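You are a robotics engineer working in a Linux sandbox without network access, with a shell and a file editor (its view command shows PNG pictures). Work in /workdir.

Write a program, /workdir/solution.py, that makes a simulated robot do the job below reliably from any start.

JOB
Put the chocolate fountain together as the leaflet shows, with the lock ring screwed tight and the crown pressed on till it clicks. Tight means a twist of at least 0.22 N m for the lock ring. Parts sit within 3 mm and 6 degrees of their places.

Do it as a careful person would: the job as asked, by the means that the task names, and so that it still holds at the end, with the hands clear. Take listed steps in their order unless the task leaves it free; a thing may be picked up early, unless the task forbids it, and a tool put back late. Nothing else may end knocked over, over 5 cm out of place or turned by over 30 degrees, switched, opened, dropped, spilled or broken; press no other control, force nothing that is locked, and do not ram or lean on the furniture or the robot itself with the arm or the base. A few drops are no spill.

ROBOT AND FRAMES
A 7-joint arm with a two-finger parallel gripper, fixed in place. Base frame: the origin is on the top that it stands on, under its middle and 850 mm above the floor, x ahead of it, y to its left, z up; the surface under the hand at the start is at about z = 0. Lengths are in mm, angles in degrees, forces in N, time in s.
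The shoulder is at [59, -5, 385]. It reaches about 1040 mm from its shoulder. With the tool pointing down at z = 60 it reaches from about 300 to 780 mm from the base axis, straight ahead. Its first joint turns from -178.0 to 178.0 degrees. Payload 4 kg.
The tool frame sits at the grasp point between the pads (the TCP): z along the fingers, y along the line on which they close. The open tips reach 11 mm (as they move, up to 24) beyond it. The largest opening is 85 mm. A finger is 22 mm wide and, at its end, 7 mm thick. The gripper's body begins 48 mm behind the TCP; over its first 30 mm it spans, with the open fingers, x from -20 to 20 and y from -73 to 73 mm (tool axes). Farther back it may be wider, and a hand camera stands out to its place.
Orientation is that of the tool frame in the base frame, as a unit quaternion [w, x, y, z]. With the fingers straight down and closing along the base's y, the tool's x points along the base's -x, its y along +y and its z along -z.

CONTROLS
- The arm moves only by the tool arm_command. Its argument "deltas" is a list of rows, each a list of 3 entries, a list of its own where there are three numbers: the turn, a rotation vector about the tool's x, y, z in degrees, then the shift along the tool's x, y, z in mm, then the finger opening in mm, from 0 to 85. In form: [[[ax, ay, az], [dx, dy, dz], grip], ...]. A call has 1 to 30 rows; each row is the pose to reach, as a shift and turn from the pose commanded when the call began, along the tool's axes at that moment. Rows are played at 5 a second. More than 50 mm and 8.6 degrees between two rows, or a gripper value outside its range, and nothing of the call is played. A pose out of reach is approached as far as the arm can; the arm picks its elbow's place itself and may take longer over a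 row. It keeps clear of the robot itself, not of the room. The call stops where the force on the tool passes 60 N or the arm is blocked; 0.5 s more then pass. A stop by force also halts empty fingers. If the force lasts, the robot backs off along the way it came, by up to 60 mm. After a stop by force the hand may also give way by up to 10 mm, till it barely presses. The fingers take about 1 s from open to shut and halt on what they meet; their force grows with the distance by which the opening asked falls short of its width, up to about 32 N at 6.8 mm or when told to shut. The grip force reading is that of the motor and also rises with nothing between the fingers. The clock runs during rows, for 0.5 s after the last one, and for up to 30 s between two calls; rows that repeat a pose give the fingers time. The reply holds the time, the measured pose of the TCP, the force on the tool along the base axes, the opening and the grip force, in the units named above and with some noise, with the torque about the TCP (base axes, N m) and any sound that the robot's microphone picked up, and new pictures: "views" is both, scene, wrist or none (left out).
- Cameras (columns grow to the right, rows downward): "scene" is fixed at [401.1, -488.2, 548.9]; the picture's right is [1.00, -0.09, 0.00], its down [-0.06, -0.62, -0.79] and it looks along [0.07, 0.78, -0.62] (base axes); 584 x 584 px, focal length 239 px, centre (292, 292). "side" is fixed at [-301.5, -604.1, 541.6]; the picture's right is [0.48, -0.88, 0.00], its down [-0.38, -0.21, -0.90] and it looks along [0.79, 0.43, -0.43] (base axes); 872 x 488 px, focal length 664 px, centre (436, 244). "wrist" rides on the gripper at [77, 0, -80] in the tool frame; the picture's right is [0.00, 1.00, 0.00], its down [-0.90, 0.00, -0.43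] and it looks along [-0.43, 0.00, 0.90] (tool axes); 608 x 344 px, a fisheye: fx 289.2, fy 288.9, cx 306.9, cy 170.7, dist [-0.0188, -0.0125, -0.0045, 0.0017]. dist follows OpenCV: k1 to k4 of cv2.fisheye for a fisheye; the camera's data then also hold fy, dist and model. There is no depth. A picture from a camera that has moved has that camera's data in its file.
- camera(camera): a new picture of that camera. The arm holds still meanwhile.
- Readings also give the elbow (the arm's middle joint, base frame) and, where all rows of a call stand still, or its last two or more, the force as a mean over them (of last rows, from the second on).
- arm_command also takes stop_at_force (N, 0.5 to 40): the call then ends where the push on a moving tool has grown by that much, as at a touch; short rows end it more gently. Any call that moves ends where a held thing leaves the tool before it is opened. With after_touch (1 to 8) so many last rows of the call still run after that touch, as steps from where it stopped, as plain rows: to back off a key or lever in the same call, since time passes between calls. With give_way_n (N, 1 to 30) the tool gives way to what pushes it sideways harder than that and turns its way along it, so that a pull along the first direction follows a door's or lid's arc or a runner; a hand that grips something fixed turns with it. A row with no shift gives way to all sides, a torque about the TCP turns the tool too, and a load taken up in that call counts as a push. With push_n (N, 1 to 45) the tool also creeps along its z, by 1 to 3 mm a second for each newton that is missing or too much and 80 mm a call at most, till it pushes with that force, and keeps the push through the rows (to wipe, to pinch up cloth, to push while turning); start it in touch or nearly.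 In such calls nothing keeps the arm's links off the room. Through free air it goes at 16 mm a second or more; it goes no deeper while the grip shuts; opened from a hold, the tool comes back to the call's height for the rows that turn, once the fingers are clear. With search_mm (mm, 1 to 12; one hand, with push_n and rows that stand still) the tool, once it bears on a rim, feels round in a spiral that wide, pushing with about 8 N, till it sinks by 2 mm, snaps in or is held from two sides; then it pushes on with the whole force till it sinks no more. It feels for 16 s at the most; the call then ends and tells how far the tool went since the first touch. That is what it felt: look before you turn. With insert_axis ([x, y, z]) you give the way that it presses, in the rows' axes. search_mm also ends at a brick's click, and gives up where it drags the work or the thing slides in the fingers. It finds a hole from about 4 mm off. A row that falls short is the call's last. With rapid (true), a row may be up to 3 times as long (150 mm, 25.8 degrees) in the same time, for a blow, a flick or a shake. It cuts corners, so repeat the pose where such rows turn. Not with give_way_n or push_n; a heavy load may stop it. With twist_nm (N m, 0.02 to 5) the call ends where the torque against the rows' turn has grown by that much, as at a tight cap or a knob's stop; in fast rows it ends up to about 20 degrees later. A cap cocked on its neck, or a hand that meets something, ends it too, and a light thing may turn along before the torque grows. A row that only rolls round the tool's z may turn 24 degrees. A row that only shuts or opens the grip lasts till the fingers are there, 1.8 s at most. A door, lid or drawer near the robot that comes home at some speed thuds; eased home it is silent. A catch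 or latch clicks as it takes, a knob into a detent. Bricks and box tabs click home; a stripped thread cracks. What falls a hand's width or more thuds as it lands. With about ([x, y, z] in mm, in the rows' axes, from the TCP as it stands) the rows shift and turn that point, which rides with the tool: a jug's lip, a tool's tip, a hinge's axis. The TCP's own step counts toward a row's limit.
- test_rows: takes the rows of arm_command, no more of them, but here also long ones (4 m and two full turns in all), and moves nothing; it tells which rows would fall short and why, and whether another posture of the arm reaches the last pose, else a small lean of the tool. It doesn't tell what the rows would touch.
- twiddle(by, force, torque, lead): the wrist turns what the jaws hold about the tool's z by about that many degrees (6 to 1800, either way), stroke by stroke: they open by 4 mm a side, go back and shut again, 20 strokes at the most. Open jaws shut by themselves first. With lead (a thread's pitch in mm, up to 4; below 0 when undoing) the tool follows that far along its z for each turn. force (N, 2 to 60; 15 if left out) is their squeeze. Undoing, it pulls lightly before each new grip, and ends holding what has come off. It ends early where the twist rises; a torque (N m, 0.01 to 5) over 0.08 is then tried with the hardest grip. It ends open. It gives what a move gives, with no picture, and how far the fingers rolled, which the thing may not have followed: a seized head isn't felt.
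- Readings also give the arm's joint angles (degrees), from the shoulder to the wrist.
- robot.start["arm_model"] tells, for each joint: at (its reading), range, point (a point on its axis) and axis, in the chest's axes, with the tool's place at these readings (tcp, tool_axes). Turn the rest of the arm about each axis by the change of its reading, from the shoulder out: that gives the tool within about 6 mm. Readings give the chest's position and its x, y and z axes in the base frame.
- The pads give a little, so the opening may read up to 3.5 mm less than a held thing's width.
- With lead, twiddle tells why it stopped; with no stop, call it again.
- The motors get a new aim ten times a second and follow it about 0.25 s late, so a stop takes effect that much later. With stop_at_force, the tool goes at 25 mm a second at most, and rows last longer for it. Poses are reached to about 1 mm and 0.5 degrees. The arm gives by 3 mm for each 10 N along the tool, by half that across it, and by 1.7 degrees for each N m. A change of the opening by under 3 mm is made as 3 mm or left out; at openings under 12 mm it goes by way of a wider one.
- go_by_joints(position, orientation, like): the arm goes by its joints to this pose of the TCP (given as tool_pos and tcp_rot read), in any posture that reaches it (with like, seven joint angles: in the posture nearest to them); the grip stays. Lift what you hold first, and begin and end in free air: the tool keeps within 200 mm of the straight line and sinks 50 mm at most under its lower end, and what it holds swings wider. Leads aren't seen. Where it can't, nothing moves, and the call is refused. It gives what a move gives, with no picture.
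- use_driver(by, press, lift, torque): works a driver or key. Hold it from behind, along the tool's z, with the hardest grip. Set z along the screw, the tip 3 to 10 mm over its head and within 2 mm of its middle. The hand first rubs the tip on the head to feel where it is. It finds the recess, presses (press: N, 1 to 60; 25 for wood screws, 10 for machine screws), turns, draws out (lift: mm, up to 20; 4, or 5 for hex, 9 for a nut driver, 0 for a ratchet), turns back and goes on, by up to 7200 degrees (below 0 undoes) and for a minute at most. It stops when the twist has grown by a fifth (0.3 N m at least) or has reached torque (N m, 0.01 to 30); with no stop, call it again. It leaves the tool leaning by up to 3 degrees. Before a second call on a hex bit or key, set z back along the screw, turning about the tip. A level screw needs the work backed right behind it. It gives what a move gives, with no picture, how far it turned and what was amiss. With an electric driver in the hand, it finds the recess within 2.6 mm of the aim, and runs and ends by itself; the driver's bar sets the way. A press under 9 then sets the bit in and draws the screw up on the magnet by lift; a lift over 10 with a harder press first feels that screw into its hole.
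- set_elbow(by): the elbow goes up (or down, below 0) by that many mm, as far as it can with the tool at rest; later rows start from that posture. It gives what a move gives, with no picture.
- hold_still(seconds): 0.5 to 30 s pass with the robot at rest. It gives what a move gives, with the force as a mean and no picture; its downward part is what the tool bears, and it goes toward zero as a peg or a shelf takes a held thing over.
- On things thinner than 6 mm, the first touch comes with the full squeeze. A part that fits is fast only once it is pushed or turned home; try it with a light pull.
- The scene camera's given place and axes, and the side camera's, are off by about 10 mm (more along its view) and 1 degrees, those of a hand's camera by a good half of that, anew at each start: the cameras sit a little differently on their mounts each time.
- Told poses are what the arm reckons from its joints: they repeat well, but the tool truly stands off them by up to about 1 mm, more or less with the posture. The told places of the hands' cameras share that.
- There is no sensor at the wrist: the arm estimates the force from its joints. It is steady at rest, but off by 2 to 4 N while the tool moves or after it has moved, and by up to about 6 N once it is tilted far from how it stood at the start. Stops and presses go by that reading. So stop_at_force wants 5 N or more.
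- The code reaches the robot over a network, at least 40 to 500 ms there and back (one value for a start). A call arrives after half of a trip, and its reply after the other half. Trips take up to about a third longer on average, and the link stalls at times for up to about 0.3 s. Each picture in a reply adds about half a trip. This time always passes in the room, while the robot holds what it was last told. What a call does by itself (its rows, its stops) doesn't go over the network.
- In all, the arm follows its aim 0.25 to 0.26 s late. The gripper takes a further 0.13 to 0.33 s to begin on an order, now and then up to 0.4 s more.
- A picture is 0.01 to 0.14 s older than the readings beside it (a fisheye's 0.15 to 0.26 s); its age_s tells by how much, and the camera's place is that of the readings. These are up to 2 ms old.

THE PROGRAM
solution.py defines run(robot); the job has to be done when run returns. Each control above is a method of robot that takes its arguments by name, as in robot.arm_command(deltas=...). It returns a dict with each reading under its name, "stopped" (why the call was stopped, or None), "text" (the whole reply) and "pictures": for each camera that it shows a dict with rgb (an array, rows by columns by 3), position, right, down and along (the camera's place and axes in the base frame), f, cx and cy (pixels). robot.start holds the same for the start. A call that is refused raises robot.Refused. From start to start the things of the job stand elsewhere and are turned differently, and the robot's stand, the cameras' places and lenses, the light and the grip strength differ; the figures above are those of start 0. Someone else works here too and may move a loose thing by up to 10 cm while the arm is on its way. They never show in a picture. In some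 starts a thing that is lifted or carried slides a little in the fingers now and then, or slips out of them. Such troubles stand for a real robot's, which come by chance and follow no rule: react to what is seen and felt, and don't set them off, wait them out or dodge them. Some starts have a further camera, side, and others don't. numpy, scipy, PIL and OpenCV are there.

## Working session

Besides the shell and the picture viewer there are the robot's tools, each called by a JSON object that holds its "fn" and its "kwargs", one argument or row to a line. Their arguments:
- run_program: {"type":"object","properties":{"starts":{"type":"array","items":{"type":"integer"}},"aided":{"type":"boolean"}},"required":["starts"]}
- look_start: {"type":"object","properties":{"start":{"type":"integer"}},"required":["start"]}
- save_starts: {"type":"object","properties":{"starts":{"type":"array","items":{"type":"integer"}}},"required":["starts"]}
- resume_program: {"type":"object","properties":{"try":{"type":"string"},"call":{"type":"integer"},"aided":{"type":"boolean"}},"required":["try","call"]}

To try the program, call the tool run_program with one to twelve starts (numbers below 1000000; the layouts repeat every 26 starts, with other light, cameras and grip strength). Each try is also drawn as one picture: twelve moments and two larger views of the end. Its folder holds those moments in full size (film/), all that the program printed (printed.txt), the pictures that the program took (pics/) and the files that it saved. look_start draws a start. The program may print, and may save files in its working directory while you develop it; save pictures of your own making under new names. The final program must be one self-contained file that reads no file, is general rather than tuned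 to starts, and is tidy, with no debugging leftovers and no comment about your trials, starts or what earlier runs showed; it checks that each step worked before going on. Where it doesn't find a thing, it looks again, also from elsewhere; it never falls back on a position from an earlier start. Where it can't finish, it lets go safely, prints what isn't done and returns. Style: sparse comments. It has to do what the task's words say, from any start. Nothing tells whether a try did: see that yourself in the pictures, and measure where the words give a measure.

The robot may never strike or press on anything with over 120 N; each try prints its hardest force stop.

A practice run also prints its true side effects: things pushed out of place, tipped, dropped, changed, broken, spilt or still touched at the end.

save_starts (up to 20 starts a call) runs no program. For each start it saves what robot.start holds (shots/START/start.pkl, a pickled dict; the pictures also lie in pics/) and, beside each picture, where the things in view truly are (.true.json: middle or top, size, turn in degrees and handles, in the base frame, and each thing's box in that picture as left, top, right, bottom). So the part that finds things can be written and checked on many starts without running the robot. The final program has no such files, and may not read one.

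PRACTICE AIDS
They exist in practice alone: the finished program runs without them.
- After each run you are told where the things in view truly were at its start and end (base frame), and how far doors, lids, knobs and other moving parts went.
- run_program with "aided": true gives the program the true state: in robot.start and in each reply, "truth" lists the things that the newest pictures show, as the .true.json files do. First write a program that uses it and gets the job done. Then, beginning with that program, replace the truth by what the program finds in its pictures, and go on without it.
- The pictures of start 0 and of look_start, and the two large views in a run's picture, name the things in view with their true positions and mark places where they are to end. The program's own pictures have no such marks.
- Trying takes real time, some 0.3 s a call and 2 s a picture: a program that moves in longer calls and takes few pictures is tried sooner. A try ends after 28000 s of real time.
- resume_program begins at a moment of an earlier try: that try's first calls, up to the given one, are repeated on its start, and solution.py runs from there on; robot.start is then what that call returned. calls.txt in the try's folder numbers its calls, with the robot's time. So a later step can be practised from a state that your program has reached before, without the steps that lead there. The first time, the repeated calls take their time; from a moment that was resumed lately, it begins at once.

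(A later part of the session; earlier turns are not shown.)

```bash
cd /workdir/dev; wc -l *.py; cat build.sh; cat p0_head.py p1_shapes.py
```

```text
  101 base0.py
   75 dbg.py
   16 ex1.py
   22 ex10.py
   26 ex2.py
   14 ex3.py
   30 ex4.py
   14 ex5.py
   25 ex6.py
   25 ex7.py
    7 ex8.py
   11 ex9.py
   84 lib.py
    6 mont.py
   64 p0_head.py
   99 p1_shapes.py
   87 p2_view.py
  103 p3_fit.py
   81 p4_find.py
   88 p5_calib.py
  188 p6_room.py
   77 p7_arm.py
  343 p8_job.py
   61 vis0.py
 1647 total
#!/bin/bash
cd /workdir
if [ "$1" = final ]; then cat dev/p[0-9]_*.py > solution.py; else cat dev/p[0-9]_*.py dev/dbg.py $1 > solution.py; fi
python3 -c "import ast;ast.parse(open('/workdir/solution.py').read())"; wc -l solution.py
"""Builds the chocolate fountain: basin, lock ring, auger, column, three tiers, crown.

All parts are solids of revolution. They are found and measured with the hand camera,
by their edges; lengths are in mm and angles in degrees.
"""
import math
from collections import namedtuple
from functools import cached_property

import cv2
import numpy as np
from scipy.optimize import least_squares
from scipy.spatial.transform import Rotation

UP = np.array([0.0, 0.0, 1.0])
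CAMERA_AT = np.array([77.0, 0.0, -80.0])
CAMERA_AXIS = np.array([-0.43, 0.0, 0.903])


class Trouble(Exception):
    """A step did not work; it may be tried again."""


def unit(v):
    v = np.asarray(v, float)
    return v / np.linalg.norm(v, axis=-1, keepdims=True)


def turn(vector):
    return cv2.Rodrigues(np.radians(np.asarray(vector, float)))[0]


def turn_of(matrix):
    return Rotation.from_matrix(matrix).as_rotvec(degrees=True)


def level(angle):
    return np.array([math.cos(math.radians(angle)), math.sin(math.radians(angle)), 0.0])


def upright(axis):
    """The shortest turn that takes the vertical to this axis."""
    side = np.cross(UP, axis)
    size = np.linalg.norm(side)
    return turn(side / size * math.degrees(math.atan2(size, axis[2]))) if size > 1e-9 else np.eye(3)


def lean_of(axis):
    return math.degrees(math.acos(min(1.0, max(-1.0, axis[2]))))


def hand_frame(heading, lean=0.0, roll=0.0):
    """Fingers down and leaning toward the heading, on which side the camera is."""
    return turn(UP * heading) @ turn([0, -lean, 0]) @ np.diag([1.0, -1.0, -1.0]) @ turn([roll, 0, 0])


def tip_length(gap):
    """How far the finger tips reach beyond the TCP at this opening."""
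    return 24.2 - 55.0 * (1 - math.sqrt(1 - ((gap / 2 - 5) / 57) ** 2))


def pose_of(reading):
    w, x, y, z = reading["tcp_rot"]
    return np.array(reading["tool_pos"], float), Rotation.from_quat([x, y, z, w]).as_matrix()


# ---------------------------------------------------------------- parts

class Shape:
    """A section as (radius, height) corners, with the rims and walls whose outlines show as edges.

    The part is searched for by its `marks`, with its foot at the heights `stands_at`.
    """
    CELL = 0.25

    def __init__(self, name, section, rims, walls=(), marks=None, stands_at=(1,)):
        self.name, self.section, self.stands_at = name, np.array(section, float), stands_at
        self.rims, self.walls, self.marks = rims, walls, marks or rims
        self.radius, self.height = self.section.max(0)
        cells = np.zeros((int(self.height / self.CELL) + 3, int(self.radius / self.CELL) + 3), np.uint8)
        cv2.fillPoly(cells, [np.round(self.section / self.CELL + [0, 1]).astype(np.int32)], 1)
        self.cells = cv2.erode(cells, np.ones((5, 5), np.uint8))

    def holds(self, radius, height):
        rows, columns = self.cells.shape
        return self.cells[np.clip(height / self.CELL + 1.5, 0, rows - 1).astype(int),
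                          np.clip(radius / self.CELL + 0.5, 0, columns - 1).astype(int)] > 0


def tier_shape(name, skirt, collar, bore, shoulder, top):
    dome = [(collar + (skirt - collar) * s, shoulder - (shoulder - 1.5) * s ** 2.4) for s in (1, 0.8, 0.6, 0.3, 0)]
    section = [(skirt, 0), *dome, (collar, top), (bore, top), (bore, top - 14), (skirt - 8, 0)]
    rims = [(skirt, 0.4), (collar, top), (bore, top), (bore + 0.2, top - 13.8), (collar, shoulder)]
    return Shape(name, section, rims, [(collar, shoulder, collar, top)], rims[:4])


BASE = Shape("base", [(0, 0), (73, 0), (68.4, 60), (66.3, 67), (63, 70), (20.8, 70), (20.8, 90), (20, 95),
                      (17.5, 95), (17.5, 78), (0, 78)],
             [(63, 70.4), (20.8, 70.4), (20.1, 94.6), (17.5, 94.8)],
             [(72.7, 0, 68.2, 60), (20.8, 70, 20.8, 92)], stands_at=(0,))
BASIN = Shape("basin", [(21.3, 0), (80, 0), (86.5, 6), (91, 36), (88, 36), (83.5, 7), (78, 3), (21.3, 3)],
              [(91, 36), (88.1, 36), (21.4, 3)], stands_at=(0,))
RING = Shape("lock ring", [(21.3, 0), (29, 0), (29, 14), (21.3, 14)],
             [(29, 14), (21.3, 14), (29.3, 0.8), (21.3, 0.8)], [(29.6, 0, 29.6, 14)], [(29, 14), (21.3, 14)])
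AUGER = Shape("auger", [(0, 0), (12, 0), (12, 122), (5.2, 122), (5.2, 140), (0, 140)],
              [(5.2, 140), (11.7, 0.5)], [(11.7, 0, 11.7, 20), (12.4, 22, 12.4, 120), (5.3, 123, 5.3, 140)],
              [(5.2, 140), (5.2, 140), (12, 120), (12, 82), (12, 0)], stands_at=(8,))
COLUMN = Shape("column", [(13, 0), (16, 0), (16, 17), (25, 17), (25, 49.5), (22, 49.5), (22, 82.5), (19, 82.5),
                          (19, 113), (16, 113), (16, 144), (13, 144)],
               [(25, 17), (25, 49.5), (21.8, 82.6), (18.7, 113), (15.85, 144), (12.8, 144)],
               [(25, 17, 25, 49), (22, 50, 22, 82), (19, 83, 19, 113), (16, 113, 16, 144)],
               [(15.85, 144), (12.8, 144), (12.8, 144), (25, 17), (22, 82)], stands_at=(0, 8))
LARGE = tier_shape("large tier", 62, 25.85, 22.2, 21.2, 32)
MEDIUM = tier_shape("medium tier", 50, 22.8, 19.2, 18.1, 29)
SMALL = tier_shape("small tier", 38, 19.85, 16.2, 16.5, 27)
CROWN = Shape("crown", [(17, 0), (20, 0), (20, 12), (24, 20), (20.8, 20), (13.4, 12.6), (17, 11)],
              [(24, 20), (20.8, 20), (13.4, 12.6)])


class Solid:
    """A part where it stands."""

    def __init__(self, shape, foot, axis=UP):
        self.shape, self.foot, self.axis = shape, np.array(foot, float), unit(axis)
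        self.axes = upright(self.axis)

    def at(self, height):
        return self.foot + self.axis * height

    def world(self, points):
        return points @ self.axes.T + self.foot

    def local(self, points):
        return (points - self.foot) @ self.axes

    def moved(self, shift, tilt=(0, 0)):
        """Shifted, and tilted about its top."""
        axis = turn([*tilt, 0]) @ self.axis
        return Solid(self.shape, self.at(self.shape.height) + shift - axis * self.shape.height, axis)

    def hides(self, points, eye):
        start, way = self.local(points), unit(eye - points) @ self.axes
        steps = np.arange(1.2, 200, 1.2)
        x, y, z = (start[:, k, None] + way[:, k, None] * steps for k in range(3))
        return self.shape.holds(np.hypot(x, y), z).any(1)

    def outline(self, eye, spacing):
        """Points on the rims and wall outlines, in the part's axes, and the directions of these lines."""
        eye = self.local(eye)
        points, ways = [], []
        for radius, height in self.shape.rims:
            angle = np.linspace(0, 2 * np.pi, max(16, min(120, int(2 * np.pi * radius / spacing))), endpoint=False)
            points.append(np.column_stack([radius * np.cos(angle), radius * np.sin(angle), 0 * angle + height]))
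            ways.append(np.column_stack([-np.sin(angle), np.cos(angle), 0 * angle]))
        for r0, z0, r1, z1 in self.shape.walls:
            slope = (r1 - r0) / (z1 - z0)
            facing = (r0 + slope * (eye[2] - z0)) / max(np.hypot(*eye[:2]), 1e-6)
            for side in (-1, 1) if abs(facing) < 0.8 else ():
                out = level(math.degrees(math.atan2(eye[1], eye[0]) + side * math.acos(facing)))
                rise = np.arange(1.5, z1 - z0 - 1, spacing)[:, None]
                points.append(out * (r0 + slope * rise) + UP * (z0 + rise))
                ways.append(np.tile(out * slope + UP, (len(rise), 1)))
        return np.vstack(points), np.vstack(ways)
```

```bash
cd /workdir/dev; cat p7_arm.py p8_job.py
```

```text
# ---------------------------------------------------------------- the arm

class Arm:
    def __init__(self, robot):
        self.robot, self.grip = robot, 85.0
        self.note(robot.start)

    def note(self, reading):
        self.reading, self.gap = reading, reading["finger_gap"]
        self.place, self.axes = pose_of(reading)
        return reading

    @property
    def joints(self):
        told = np.array(self.reading["joint angles"])
        options = [solve(self.place, self.axes, told[2], bend) for bend in (1, -1)]
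        return min((q for q in options if q is not None), key=lambda q: np.abs(q - told).max(), default=told)

    def play_rows(self, rows, **options):
        deltas = [[np.asarray(spin, float).tolist(), np.asarray(shift, float).tolist(), self.grip] for spin, shift in rows]
        return self.note(self.robot.arm_command(deltas=deltas, **options))

    def stay(self, rows=2, **options):
        return self.play_rows([(np.zeros(3), np.zeros(3))] * rows, **options)

        if abs(opening - self.grip) > 0.5:
            self.grip = float(np.clip(opening, 0, 85))
            self.stay(1)

    def move(self, place, axes=None, step=25.0, **options):
        """Goes straight to a pose; False if it was stopped."""
        axes = self.axes if axes is None else axes
        while True:
            shift, spin = self.axes.T @ (place - self.place), turn_of(self.axes.T @ axes)
            count = 1 + int(max(np.linalg.norm(shift) / step, np.linalg.norm(spin) / 6))
            before = self.place
            if self.play_rows([(spin * k / count, shift * k / count) for k in range(1, min(count, 30) + 1)],
                              **options)["stopped"]:
                return False
            if count <= 30 or np.linalg.norm(self.place - before) < step:
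                return np.linalg.norm(place - self.place) < 6

    def shift(self, by, **options):
        return self.move(self.place + by, **options)

    def settle(self, place, axes):
        for _ in range(3):
            if np.linalg.norm(place - self.place) < 0.25 and np.linalg.norm(turn_of(self.axes.T @ axes)) < 0.15:
                return
            if not self.move(place, axes):
                raise Trouble("the hand was stopped")

    def hop(self, joints):
        place, axes, _ = forward(joints)
        x, y, z, w = Rotation.from_matrix(axes).as_quat().tolist()
        try:
            stopped = self.note(self.robot.go_by_joints(position=place.tolist(), orientation=[w, x, y, z],
                                                        like=joints.tolist()))["stopped"]
        except self.robot.Refused:
            stopped = not self.move(place, axes)
        if stopped:
            raise Trouble("the arm was stopped on its way")

    def follow(self, way):
        """Follows joint angles in as few hops as keep close to them."""
        while len(way) > 1:
            tips = np.array([forward(joints)[0] for joints in way])
            last = next(k for k in range(len(way) - 1, 0, -1) if k == 1 or (
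                np.abs(way[k] - way[0]).max() < 60
                and np.linalg.norm([forward(q)[0] for q in np.linspace(way[0], way[k], k + 1)] - tips[:k + 1],
                                   axis=1).max() < 7))
            if np.abs(way[last] - way[0]).max() > 0.3:
                self.hop(way[last])
            way = way[last:]


# ---------------------------------------------------------------- the job

# low: height of the finger tips on the part; width: what they close on; leans: of the hand, the best first;
# over: height of the foot when it is clear over the fountain; snug: where its close fit begins; seat: where it ends.
Step = namedtuple("Step", "low width leans over snug seat")
STEPS = {
    BASIN: Step(17, 4, (0, 15, 30), 107, 95, 70),
    RING: Step(3.5, 58, (0, 12, 25), 106, 95, 82),
    AUGER: Step(124.5, 10.6, (0, 15, 30, 42, 52), 108, 96, 78),
    COLUMN: Step(117, 32, (15, 0, 30, 42, 52), 230, 200, 78),
    LARGE: Step(22.7, 51.7, (45,), 226, 142, 109.3),
    MEDIUM: Step(19.6, 45.6, (45, 35, 25), 226, 176, 145.3),
    SMALL: Step(18, 39.7, (45, 35, 25), 226, 209, 177.8),
    CROWN: Step(5, 48, (0, 12, 25, 38), 232, 222, 213.5),
}
RING_HOME, CROWN_HOME = 73.0, 211.0
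WALL_FLARE = 8.5
LIFT = 55.0


def opening_for(shape):
    return min(85.0, STEPS[shape].width + 26)


def grasp_pose(part, heading, lean, side=0):
    """The tool's place and axes for a grip across the part or, at a `side` of the basin, on its wall."""
    step = STEPS[part.shape]
    height = step.low + 11 * (math.sin(math.radians(lean)) + math.cos(math.radians(lean)))
    radius = 84.1 + height * math.tan(math.radians(WALL_FLARE))
    spin = part.axes @ turn(UP * heading)
    axes = spin @ turn([-side * WALL_FLARE, 0, 0]) @ hand_frame(0, lean)
    return part.foot + spin @ [0, side * radius, height] - axes[:, 2] * (tip_length(step.width) - 11), axes


def into_tool(part, place, axes):
    return Solid(part.shape, (part.foot - place) @ axes, part.axis @ axes)


def out_of_tool(held, place, axes):
    return Solid(held.shape, place + axes @ held.foot, axes @ held.axis)


def pose_for(held, foot, axes):
    """The tool's pose, with axes near these, that has the held part upright with its foot there."""
    axes = upright(axes @ held.axis).T @ axes
    return foot - axes @ held.foot, axes


def station(azimuth, radius, height=390.0):
    """Joint angles for a look down from above the table."""
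    lean = np.interp(radius, (320, 620), (15, 40))
    return solve(SHOULDER * [1, 1, 0] + level(azimuth) * radius + UP * height, hand_frame(azimuth, lean), 0, 1)


class Job:
    def __init__(self, robot):
        self.robot, self.arm, self.room = robot, Arm(robot), Room(robot.start)
        self.parts = self.room.parts
        self.built = [BASE]
        self.error = np.zeros(6)
        self.held = None

    # ---- getting about and looking

    def travel(self, goal, lowest=0.0):
        arm = self.arm
        skip = (self.held.shape,) if self.held else ()
        for way in self.room.route(arm.joints, goal, body_of(arm.gap, self.held), skip, lowest):
            arm.follow(way)

    def look(self):
        return View(self.arm.stay(1, views="wrist"), self.error)

    def look_from(self, stations):
        self.arm.set_grip(85)
        views = []
        for joints in stations:
            self.travel(joints)
            views.append(self.look())
        return views

    def look_round(self, aside=0.0):
        return self.look_from([station(azimuth + aside, 320 + 3 * aside) for azimuth in range(-80, 81, 32)]
                              + [station(azimuth + aside, 620 + 3 * aside) for azimuth in range(40, -41, -20)])

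    def survey(self):
        shapes, views = [BASE, *STEPS], []
        for aside in (0, 10, -10):
            views += self.look_round(aside)
            self.error = calibrate_on_texture(views)
            for wanted in ((BASE, BASIN), shapes):
                found = identify(views, wanted, ())
                low = [part for shape, part in found.items() if shape.height < 100]
                self.error = calibrate_on_parts(views, low, self.error)
            if len(found) == len(shapes):
                break
        else:
            raise Trouble("could not find the " + ", ".join(shape.name for shape in shapes if shape not in found))
        self.parts.update({shape: confirm(views, part).solid for shape, part in found.items()})
        self.room.furnish(standing_points(views))
        base = self.parts[BASE]
        facing_out = math.degrees(math.atan2(base.foot[1], base.foot[0] - SHOULDER[0]))
        close = self.look_from([solve(base.at(200), hand_frame(facing_out + spin), 0, 1) for spin in (0, 120, -120)])
        self.error = calibrate_on_parts(views + close, low, self.error)
        self.parts[BASE] = fit(close, base, 6, 0.3).solid

    def search(self, shape):
        """Finds a part that is not where it was."""
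        was = self.parts[shape].foot
        known = [part for part in self.parts.values() if part.shape is not shape]
        out = was - SHOULDER
        azimuth, distance = math.degrees(math.atan2(out[1], out[0])), math.hypot(*out[:2])
        radius = np.interp(distance, (284, 757), (320, 620))
        apart = math.degrees(110 / radius)
        views = self.look_from([station(azimuth + k * apart, radius, 360) for k in (-1, 0, 1)])
        found = identify(views, [shape], known, was[:2] - 220, was[:2] + 220)
        if not found:
            found = identify(views + self.look_round(), [shape], known)
        if not found:
            raise Trouble(f"could not find the {shape.name}")
        self.parts[shape] = found[shape]

    def fountain(self):
        return [self.parts[shape] for shape in self.built]

    def others(self, shape):
        return [part for part in self.parts.values() if part.shape is not shape
                and np.linalg.norm((part.foot - self.arm.place)[:2]) < 250]

    # ---- choosing the grip

    def plan_seat(self, held, near):
        """The cost of the best way to hold this part over the fountain, and the joint angles there."""
        step, body = STEPS[held.shape], body_of(opening_for(held.shape), held)
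        seat = self.parts[BASE].at(step.seat)
        rise = step.over - step.seat
        options = []
        for spin in range(0, 360, 20):
            place, axes = pose_for(held, seat, turn(UP * spin) @ forward(near)[1])
            cost, joints = self.room.posture(place, axes, (rise / 2, rise + 25), body, (held.shape, *self.built), near)
            if joints is not None:
                options.append((cost, solve(place + UP * rise, axes, joints[2], np.sign(joints[5]))))
        return min(options, key=lambda option: option[0], default=(math.inf, None))

    def plan_grasp(self, part):
        """The heading, lean and side of the best grip, and the joint angles above it."""
        shape = part.shape
        body = body_of(opening_for(shape))
        best = math.inf, None, None
        for rank, lean in enumerate(STEPS[shape].leans):
            for side in (1, -1) if shape is BASIN else (0,):
                options = []
                for heading in range(0, 360, 15):
                    place, axes = grasp_pose(part, heading, lean, side)
                    cost, joints = self.room.posture(place, axes, (LIFT, 2.5 * LIFT), body, (shape,))
                    if joints is not None:
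                        options.append((cost + 4 * rank, heading, joints))
                for cost, heading, joints in sorted(options, key=lambda option: option[0])[:3]:
                    if cost < best[0]:
                        place, axes = grasp_pose(part, heading, lean, side)
                        cost += self.plan_seat(into_tool(part, place, axes), joints)[0]
                        if cost < best[0]:
                            best = cost, (heading, lean, side), solve(place + UP * LIFT, axes, joints[2], np.sign(joints[5]))
        if best[1] is None:
            raise Trouble(f"the {shape.name} cannot be reached")
        return best[1:]

    # ---- taking a part

    def take(self, shape):
        arm, step = self.arm, STEPS[shape]
        grip, above = self.plan_grasp(self.parts[shape])
        self.travel(above, 200)
        arm.set_grip(opening_for(shape))
        views = [self.look()]
        found = fit(views, self.parts[shape], 7, 1.0, 1.0, self.others(shape))
        if found.support < 0.42:
            self.search(shape)
            raise Trouble(f"the {shape.name} has been moved")
        if not arm.move(*grasp_pose(found.solid, *grip), step=5, stop_at_force=8):
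            arm.shift(UP * LIFT)
            raise Trouble(f"the fingers met something at the {shape.name}")
        views.append(self.look())
        if fit(views[1:], found.solid, 2, 0.5, others=self.others(shape)).support < 0.35:
            arm.shift(UP * LIFT)
            raise Trouble(f"the {shape.name} is not between the fingers")
        part = self.parts[shape] = fit(views, found.solid, 2, 1.0, 1.0, self.others(shape)).solid
        arm.settle(*grasp_pose(part, *grip))
        arm.set_grip(max(0, step.width - 10))
        arm.stay()
        self.held = into_tool(part, arm.place, arm.axes)
        self.check_hold()
        arm.shift(UP * 12, step=4)
        arm.shift(UP * (28 if shape.height < 100 else 45), step=12)
        self.check_hold()

    def check_hold(self):
        if abs(self.arm.gap - STEPS[self.held.shape].width + 0.5) > 3.5:
            raise Trouble(f"the {self.held.shape.name} is not in the hand")

    def measure_held(self, view):
        """Where the part is in the hand, in case it has slid or swung between the fingers."""
        place, axes = view.tool
        pinch = UP * (tip_length(self.arm.gap) - 11)
        best = Fit(None, 0.0, 0)
        for swing, slide in [(0, 0)] + [(swing, slide) for swing in (0, 6, -6, 13, -13, 22, -22) for slide in (0, 6, -5)][1:]:
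            spin = turn([0, swing, 0])
            guess = Solid(self.held.shape, pinch + spin @ (self.held.foot - pinch), spin @ self.held.axis)
            found = fit([view], out_of_tool(guess, place, axes).moved(-UP * slide), 5, 1.5, 1.5, self.fountain())
            best = max(best, found, key=lambda option: option.support)
            if best.support > 0.55:
                break
        if best.support < 0.35:
            raise Trouble(f"the {self.held.shape.name} is not seen in the hand")
        self.held = into_tool(best.solid, place, axes)
        return best.solid

    # ---- putting it on

    def measure_fountain(self, view, others=()):
        shift, support = fit_together(view, self.fountain(), 6, others)
        if support < 0.35:
            raise Trouble("the fountain is not where it was")
        for shape in self.built:
            self.parts[shape] = self.parts[shape].moved(shift)

    def aim(self, shape):
        """Holds the part upright over the fountain; returns the point on the axis at table level."""
        for _ in range(4):
            view = self.look()
            part = self.measure_held(view)
            self.measure_fountain(view, [part])
            origin = self.parts[BASE].foot.copy()
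            if COLUMN in self.built:
                origin[:2] = fit([view], self.parts[COLUMN], 1.5, 0.3, 0.1, [part]).solid.at(COLUMN.height)[:2]
            goal = origin + UP * STEPS[shape].over
            self.arm.settle(*pose_for(self.held, goal, self.arm.axes))
            if np.linalg.norm(part.foot - goal) < 2 and lean_of(part.axis) < 1.2:
                break
        return origin

    def held_height(self, origin):
        return out_of_tool(self.held, self.arm.place, self.arm.axes).foot[2] - origin[2]

    def lower(self, shape, origin):
        """Lets the part down the axis, feeling for the fit where it catches; True when it is on its seat."""
        arm, step = self.arm, STEPS[shape]
        searches = 0
        if not arm.move(*pose_for(self.held, origin + UP * (step.snug + 5), arm.axes), step=5, stop_at_force=7):
            return False
        if shape is not COLUMN:
            arm.settle(*pose_for(self.held, origin + UP * (step.snug + 4), arm.axes))
        for height, pace in ((step.snug - 4, 1.2), (step.seat + 21, 4), (step.seat + 3, 2), (step.seat - 3, 1)):
            while self.held_height(origin) > height + 1:
                if arm.shift(UP * (height - self.held_height(origin)), step=pace, stop_at_force=6):
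                    break
                if self.held_height(origin) < step.seat + 2:
                    return True
                if searches == 3:
                    return False
                searches += 1
                arm.stay(search_mm=3, push_n=8, insert_axis=(-UP @ arm.axes).tolist())
                self.check_hold()
                if self.held_height(origin) < step.seat + 2:
                    return True
        return True

    def put_on(self, shape):
        arm, step = self.arm, STEPS[shape]
        _, over = self.plan_seat(self.held, arm.joints)
        if over is None:
            raise Trouble(f"the {shape.name} cannot be brought over the fountain")
        self.travel(over)
        for _ in range(4):
            self.check_hold()
            origin = self.aim(shape)
            if self.lower(shape, origin):
                break
            arm.shift(UP * (step.over - self.held_height(origin)), step=10)
        else:
            raise Trouble(f"the {shape.name} does not go on")
        self.parts[shape] = Solid(shape, origin + UP * step.seat)
        self.let_go(step.over - step.seat + 10)
        self.built.append(shape)

    def let_go(self, rise):
        self.arm.set_grip(opening_for(self.held.shape))
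        self.held = None
        self.arm.shift(UP * rise)

    def check_seat(self, shape, height):
        view = self.look()
        self.measure_fountain(view)
        found = fit([view], self.parts[shape], 3, 2.0, 1.5, [part for part in self.fountain() if part.shape is not shape])
        return found

    def build(self):
        self.survey()
        for shape in STEPS:
            self.take(shape)
            self.put_on(shape)
            self.check_seat(shape, STEPS[shape].seat)
            if shape is RING:
                self.screw_ring()
        self.press_crown()

    def press_crown(self):
        arm, crown = self.arm, self.parts[CROWN]
        axes = hand_frame(math.degrees(math.atan2(crown.foot[1], crown.foot[0] - SHOULDER[0])))
        place = crown.at(CROWN.height + tip_length(38))
        self.travel(solve(place + UP * 25, axes, 0, 1))
        arm.set_grip(38)
        arm.settle(place + UP * 5, axes)
        arm.shift(-UP * 9, step=1, stop_at_force=6)
        for _ in range(9):
            arm.shift(-UP * 1.5)
            if arm.reading["contact_force"][2] > 45:
                break
        arm.shift(UP * 50)
        self.check_seat(CROWN, CROWN_HOME)

    def screw_ring(self):
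        arm = self.arm
        ring = self.parts[RING]
        heading = math.degrees(math.atan2(ring.foot[1], ring.foot[0] - SHOULDER[0]))
        place, axes = grasp_pose(ring, heading, 0)
        self.travel(solve(place + UP * 40, axes, 0, 1))
        arm.set_grip(72)
        arm.settle(place + UP * 1.5, axes)
        for _ in range(6):
            reply = arm.note(self.robot.twiddle(by=400, force=15, torque=0.3, lead=3))
            if "rose" in reply["text"]:
                break
        arm.grip = arm.gap
        arm.shift(UP * 45)
        self.parts[RING] = Solid(RING, ring.foot * [1, 1, 0] + UP * (self.parts[BASE].foot[2] + RING_HOME))
        self.check_seat(RING, RING_HOME)


def run(robot):
    Job(robot).build()
```

```bash
cd /workdir/dev; cat p2_view.py p3_fit.py p4_find.py p5_calib.py
```

```text
# ---------------------------------------------------------------- pictures

def corners(xs, ys, zs):
    return np.array([[x, y, z] for x in xs for y in ys for z in zs], float)


def finger_blocks(gap):
    """Convex pieces of both fingers, as points in the tool frame."""
    g, tip = gap / 2, tip_length(gap)
    pad = corners((-11, 11), (g, g + 7.5), (tip - 38, tip))
    back = np.vstack([corners((-11, 11), (g + 3, g + 9), (tip - 16,)),
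                      corners((-14, 14), (g + 1, g + 21), (tip - 42, tip - 52))])
    link = np.vstack([corners((-20, 20), (g + 3, g + 21), (tip - 39, tip - 50)),
                      corners((-20, 20), (8, 0.35 * g + 58), (-78,)),
                      corners((-20, 20), (0.6 * g + 48,), (tip - 54,))])
    return [piece * [1, side, 1] for piece in (pad, back, link) for side in (1, -1)]


class View:
    """A picture of the hand camera; `error` is the shift and turn of that camera on its mount."""

    def __init__(self, reading, error):
        picture = reading["pictures"]["wrist"]
        self.rgb = picture["rgb"]
        self.colour = cv2.GaussianBlur(self.rgb.astype(np.float32), (0, 0), 0.7)
        self.shade = np.log(self.colour.mean(-1) + 30)
        self.focal = np.array([picture["f"], picture["fy"]])
        self.centre = np.array([picture["cx"], picture["cy"]])
        self.dist = picture["dist"]
        u, _, vt = np.linalg.svd(np.array([picture["right"], picture["down"], picture["along"]]).T)
        self.told = np.array(picture["position"], float), u @ vt
        self.tool = pose_of(reading)
        self.gap = reading["finger_gap"]
        self.mount(error)
        self.free = self.uncovered()

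    def mount(self, error):
        place, axes = self.told
        self.place, self.axes = place + axes @ error[:3], axes @ turn(error[3:])

    def stretch(self, angle):
        square, k = angle * angle, self.dist
        return 1 + square * (k[0] + square * (k[1] + square * (k[2] + square * k[3])))

    def project(self, points):
        local = (points - self.place) @ self.axes
        off = np.hypot(local[..., 0], local[..., 1]) + 1e-9
        angle = np.minimum(np.arctan2(off, local[..., 2]), 1.5)
        return local[..., :2] * (angle * self.stretch(angle) / off)[..., None] * self.focal + self.centre

    def rays(self, pixels):
        flat = (pixels - self.centre) / self.focal
        size = np.linalg.norm(flat, axis=-1, keepdims=True) + 1e-9
        angle = size
        for _ in range(5):
            angle = size / self.stretch(angle)
        return np.concatenate([flat * np.sin(angle) / size, np.cos(angle)], -1) @ self.axes.T

    def uncovered(self):
        free = np.zeros(self.rgb.shape[:2], np.uint8)
        cv2.circle(free, tuple(int(v) for v in self.centre), int(0.99 * self.focal[0]), 1, -1)
        free[[0, -1]] = 0
        place, axes = self.tool
        for block in finger_blocks(self.gap):
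            between = np.concatenate([block[:, None] * s + block[None] * (1 - s) for s in (0.25, 0.5)])
            pixels = self.project(between.reshape(-1, 3) @ axes.T + place)
            cv2.fillConvexPoly(free, cv2.convexHull(np.round(pixels).astype(np.int32)), 0)
        return cv2.erode(free, np.ones((5, 5), np.uint8))

    def sample(self, image, pixels, method=cv2.INTER_LINEAR):
        grid = pixels.reshape(-1, pixels.shape[-2], 2).astype(np.float32)
        values = cv2.remap(image, grid[..., 0], grid[..., 1], method)
        return values.reshape(pixels.shape[:-1] + image.shape[2:])

    def shows(self, pixels):
        return self.sample(self.free, pixels, cv2.INTER_NEAREST) > 0

    @cached_property
    def features(self):
        grey = cv2.cvtColor(self.rgb, cv2.COLOR_RGB2GRAY)
        finder = cv2.SIFT_create(1500, contrastThreshold=0.02, enable_precise_upscale=True)
        spots, looks = finder.detectAndCompute(grey, cv2.erode(self.free, np.ones((7, 7), np.uint8)))
        if not spots:
            return np.zeros((0, 2)), np.zeros((0, 128))
        return np.array([spot.pt for spot in spots]), unit(np.sqrt(looks + 1e-6))


# ---------------------------------------------------------------- fitting outlines to edges

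def seen_outline(view, solid, others):
    """The outline's points that the camera can see, in the part's axes, and the normals to it in the picture."""
    spacing = 3.0 * np.linalg.norm(solid.at(solid.shape.height) - view.place) / view.focal[0]
    points, ways = solid.outline(view.place, spacing)
    pixels = view.project(solid.world(points))
    along = view.project(solid.world(points + 0.1 * ways)) - pixels
    keep = view.shows(pixels)
    for body in (solid, *others):
        keep[keep] = ~body.hides(solid.world(points[keep]), view.place)
    return points[keep], unit(along[keep, ::-1] * [1, -1])


def edges_across(view, pixels, normals, reach):
    """Offsets of the edges along each normal and their strengths, from 0 to 1."""
    offsets = np.arange(-reach - 1, reach + 1.1, 0.5)
    line = pixels[:, None] + offsets[:, None] * normals[:, None]
    aside = (normals[:, ::-1] * [1.3, -1.3])[:, None]
    colour = sum(view.sample(view.colour, line + k * aside) for k in (-1, 0, 1)) / 3
    slope = np.linalg.norm(colour[:, 2:] - colour[:, :-2], axis=-1)
    before, here, after = slope[:, :-2], slope[:, 1:-1], slope[:, 2:]
    peak = (here > before) & (here >= after) & view.shows(line[:, 2:-2])
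    faint = 3.0 + 0.06 * colour[:, 2:-2].mean(-1)
    shift = 0.25 * (after - before) / np.maximum(2 * here - before - after, 1e-6)
    return offsets[2:-2] + peak * shift, peak * here ** 2 / (here ** 2 + faint ** 2)


def closeness(offsets, strengths, expected, width):
    return strengths * np.exp(-0.5 * ((offsets - expected[:, None]) / width) ** 2)


def best_shift(offsets, strengths, slopes, span):
    """The values of the first two unknowns, within the span, that bring most of the outline onto edges."""
    reach = np.abs(offsets).max()
    grid = np.arange(-reach, reach + 0.5, 0.5)
    table = np.stack([closeness(offsets, strengths, np.full(len(offsets), at), 1.0).max(1) for at in grid], 1)
    steps = np.linspace(-span, span, 2 * int(reach) + 1)
    shifts = np.array([(x, y) for x in steps for y in steps if math.hypot(x, y) <= span])
    columns = np.clip(np.round((shifts @ slopes[:, :2].T + reach) * 2), 0, len(grid) - 1).astype(int)
    return shifts[table[np.arange(len(table)), columns].sum(1).argmax()]


def align(arrange, spread, others=(), span=0.0):
    """Finds the unknowns for which the (view, solid) pairs of arrange(unknowns) lie on edges.

    Returns them with the share of the outline that has found an edge, and the outline's length in points.
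    """
    spread = np.array(spread, float)
    guess = np.zeros(len(spread))
    support, count = 0.0, 0
    for widths in ((2.0, 1.4, 1.0), (1.4, 1.0, 0.8), (0.8, 0.7, 0.6)):
        pairs = arrange(guess)
        outlines = [seen_outline(view, solid, [*others, *(s for v, s in pairs if v is view and s is not solid)])
                    for view, solid in pairs]
        normals = np.vstack([normal for _, normal in outlines])
        count = len(normals)
        if count < 15:
            return guess, 0.0, count

        def drawn(unknowns):
            return [view.project(solid.world(points)) for (view, solid), (points, _) in zip(arrange(unknowns), outlines)]

        nudged = [np.vstack(drawn(guess + nudge)) for nudge in np.eye(len(guess)) * 0.05]
        pixels = drawn(guess)
        slopes = np.stack([((moved - np.vstack(pixels)) * normals).sum(1) / 0.05 for moved in nudged], 1)
        reach = max(5, math.ceil(span * np.hypot(*slopes[:, :2].T).max()) + 2)
        found = [edges_across(view, at, normal, reach)
                 for (view, _), at, (_, normal) in zip(pairs, pixels, outlines) if len(at)]
        offsets, strengths = (np.vstack(part) for part in zip(*found))
        step = np.zeros(len(guess))
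        if span:
            step[:2], span = best_shift(offsets, strengths, slopes, span), 0.0
        for width in np.repeat(widths, 3):
            near = closeness(offsets, strengths, slopes @ step, width)
            best = np.arange(count), near.argmax(1)
            weighted = slopes.T * near[best] * 0.3
            step = np.linalg.solve(weighted @ slopes + np.diag(spread ** -2), weighted @ offsets[best] - guess / spread ** 2)
        support = closeness(offsets, strengths, slopes @ step, 0.9).max(1).mean()
        guess = guess + step
    return guess, support, count


Fit = namedtuple("Fit", "solid support count")


def fit(views, solid, span=4.0, rise=1.0, tilt=0.001, others=()):
    """Fits a part to the views; it may lie `span` aside, about `rise` higher or lower and `tilt` askew."""
    def arrange(values):
        return [(view, solid.moved(values[:3], values[3:])) for view in views]

    values, support, count = align(arrange, [span, span, rise, tilt, tilt], others, span)
    return Fit(solid.moved(values[:3], values[3:]), support, count)


def fit_together(view, solids, span, others=()):
    """The shift that brings parts which stand on one another onto their edges, and the share that does."""
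    def arrange(shift):
        return [(view, solid.moved(shift)) for solid in solids]

    return align(arrange, [span, span, 1.0], others, span)[:2]


# ---------------------------------------------------------------- finding parts

class Finder:
    """Looks over a stretch of the table for level circles that the views agree on."""
    CELL = 1.5

    def __init__(self, views, low, high):
        self.views, self.fields = views, {}
        self.low = np.array(low, float)
        self.size = (np.ceil((high - self.low) / self.CELL / 8) * 8).astype(int)

    def field(self, height):
        """Edge directions on a level plane, as complex numbers at twice their angle, averaged over the views."""
        if height not in self.fields:
            xs, ys = (self.low[k] + (np.arange(self.size[k] // 8) * 8 + 3.5) * self.CELL for k in (0, 1))
            plane = np.stack(np.broadcast_arrays(xs[None], ys[:, None], float(height)), -1)
            total, weights = 0.0, 0.6
            for view in self.views:
                pixels = cv2.resize(view.project(plane).astype(np.float32), tuple(self.size))
                weight = cv2.resize(((plane - view.place) ** 2).sum(-1).astype(np.float32), tuple(self.size))
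                weight = np.minimum(2.5e5 / weight, 1.5) ** 2 * view.shows(pixels)
                flat = view.sample(view.shade, pixels)
                slope = cv2.Scharr(flat, -1, 1, 0) + 1j * cv2.Scharr(flat, -1, 0, 1)
                total = total + weight * slope ** 2 / (np.abs(slope) ** 2 + 0.6)
                weights = weights + weight
            self.fields[height] = total / weights
        return self.fields[height]

    def circles(self, radius, height):
        span = int(radius / self.CELL) + 3
        spoke = np.arange(-span, span + 1)[None] + 1j * np.arange(-span, span + 1)[:, None]
        band = np.exp(-((np.abs(spoke) - radius / self.CELL) / 0.8) ** 2)
        ring = (band / band.sum() * np.exp(2j * np.angle(spoke))).astype(np.complex64)
        field = self.field(2 * round(height / 2))
        return cv2.filter2D(field.real, -1, ring.real) + cv2.filter2D(field.imag, -1, ring.imag)

    def guesses(self, shape, count):
        found = []
        for foot in shape.stands_at:
            score = np.mean([self.circles(r, foot + z) for r, z in shape.marks], 0)
            rows, columns = np.nonzero(score == cv2.dilate(score, np.ones((13, 13))))
            for k in np.argsort(-score[rows, columns])[:count]:
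                place = self.low + np.array([columns[k], rows[k]]) * self.CELL
                found.append((score[rows[k], columns[k]], Solid(shape, [*place, foot])))
        return sorted(found, key=lambda guess: -guess[0])


def facing(views, part):
    """The views that hold the part's top, nearest first."""
    top = part.world(corners((-8, 8), (-8, 8), (part.shape.height,)))
    return sorted((view for view in views if view.shows(view.project(top)).any()),
                  key=lambda view: np.linalg.norm(view.place - part.foot))


def confirm(views, guess):
    """Fits a guess to the two views that show it best."""
    def worth(view):
        found = fit([view], guess, 4)
        return -found.support * min(1, found.count / 25)

    best = sorted(facing(views, guess)[:4], key=worth)[:2]
    return fit(best, guess, 4) if best else Fit(guess, 0.0, 0)


def identify(views, shapes, known, low=(-120, -480), high=(1100, 480)):
    """Those of the shapes that the views show clearly, away from the known parts."""
    def free(part):
        return all(np.linalg.norm((part.foot - other.foot)[:2]) > part.shape.radius + other.shape.radius - 10
                   for other in (*known, *parts.values()))

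    finder, parts, rated = Finder(views, low, high), {}, []
    for shape in shapes:
        for score, guess in [option for option in finder.guesses(shape, 20) if option[0] > 0.2 and free(option[1])][:8]:
            found = confirm(views, guess)
            rated.append((score + found.support, found.solid))
    for rating, part in sorted(rated, key=lambda option: -option[0]):
        if rating > 0.76 and part.shape not in parts and free(part):
            parts[part.shape] = part
    return parts


# ---------------------------------------------------------------- the camera on its mount

def match(a, b, slack):
    """Pixels in two views that look alike and lie on rays which meet within `slack` pixels."""
    (pixels_a, looks_a), (pixels_b, looks_b) = a.features, b.features
    if min(len(pixels_a), len(pixels_b)) < 8:
        return np.zeros((0, 2)), np.zeros((0, 2))
    unlike = np.sqrt(np.maximum(2 - 2 * looks_a @ looks_b.T, 0))
    rays_a, rays_b, line = a.rays(pixels_a), b.rays(pixels_b), unit(b.place - a.place)
    apart = np.abs(unit(np.cross(line, rays_a)) @ rays_b.T) * a.focal[0]
    unlike[(apart > slack) | ((rays_a @ line)[:, None] < rays_b @ line)] = 0.75
    best = unlike.argmin(1)
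    first, second = np.partition(unlike, 1, axis=1)[:, :2].T
    good = (first < 0.75 * second) & (unlike.argmin(0)[best] == np.arange(len(best)))
    return pixels_a[good], pixels_b[best[good]]


def pairs_of(views, slack):
    near = [(a, b) for i, a in enumerate(views) for b in views[:i] if 25 < np.linalg.norm(a.place - b.place) < 480]
    return [pair for pair in ((a, b, *match(a, b, slack)) for a, b in near) if len(pair[2]) >= 5]


def ray_misses(a, b, pixels_a, pixels_b):
    rays_a, rays_b, line = a.rays(pixels_a), b.rays(pixels_b), unit(b.place - a.place)
    spread = np.sqrt(2 - (rays_a @ line) ** 2 - (rays_b @ line) ** 2)
    return np.cross(rays_a, rays_b) @ line / spread * a.focal[0]


def calibrate_on_texture(views):
    """The sideways shift and the turn of the camera on its mount that make the views agree."""
    spread = np.array([4, 4, 0.01, 1, 1, 1])
    values = np.zeros(6)
    for slack, scale in ((14, 1.5), (4, 0.5)):
        pairs = pairs_of(views, slack)

        def misses(guess):
            for view in views:
                view.mount(guess * spread)
            return np.concatenate([ray_misses(*pair) for pair in pairs] + [0.2 * guess])

        values = least_squares(misses, values, loss="cauchy", f_scale=scale).x
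        misses(values)
    return values * spread


def calibrate_on_parts(views, parts, error):
    """Betters that shift and turn with parts of known shape that stand on the table."""
    def mount(guess):
        for view in views:
            view.mount(guess)

    mount(error)
    groups = [(part, [view for view in facing(views, part)[:7] if fit([view], part, 12, 0.01).support > 0.42])
              for part in parts]
    groups = [(part, seen) for part, seen in groups if len(seen) > 1]

    def at_depth(depth):
        mount(error + [0, 0, depth, 0, 0, 0])
        fits = [fit(seen, part, 8, 0.01) for part, seen in groups]
        return sum(found.support for found in fits), depth, [found.solid for found in fits]

    _, depth, solids = max(map(at_depth, (0, -4, 4, -8, 8, -13, 13)), key=lambda option: option[0])
    error = error + [0, 0, depth, 0, 0, 0]

    def arrange(values):
        mount(error + values[:6])
        return [(view, solid.moved(shift))
                for solid, (_, seen), shift in zip(solids, groups, values[6:].reshape(-1, 3)) for view in seen]

    spread = [3, 3, 3, 0.3, 0.3, 0.3] + [s for solid in solids for s in (3, 3, 0.7 if solid.foot[2] > 0.5 else 0.2)]
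    error = error + (align(arrange, spread)[0][:6] if groups else 0)
    mount(error)
    return error


def standing_points(views):
    """Points above the table that several views agree on."""
    points = [np.zeros((0, 3))]
    for a, b, pixels_a, pixels_b in pairs_of(views, 2):
        rays_a, rays_b, line = a.rays(pixels_a), b.rays(pixels_b), b.place - a.place
        cosine = (rays_a * rays_b).sum(1)
        depth = (rays_a @ line - cosine * (rays_b @ line)) / np.maximum(1 - cosine ** 2, 1e-6)
        points.append((a.place + rays_a * depth[:, None])[(cosine < 0.985) & (depth > 100)])
    points = np.vstack(points)
    points = points[(points[:, 2] > 12) & (points[:, 2] < 340)]
    return points[(np.linalg.norm(points[:, None] - points, axis=-1) < 30).sum(1) >= 4]
```

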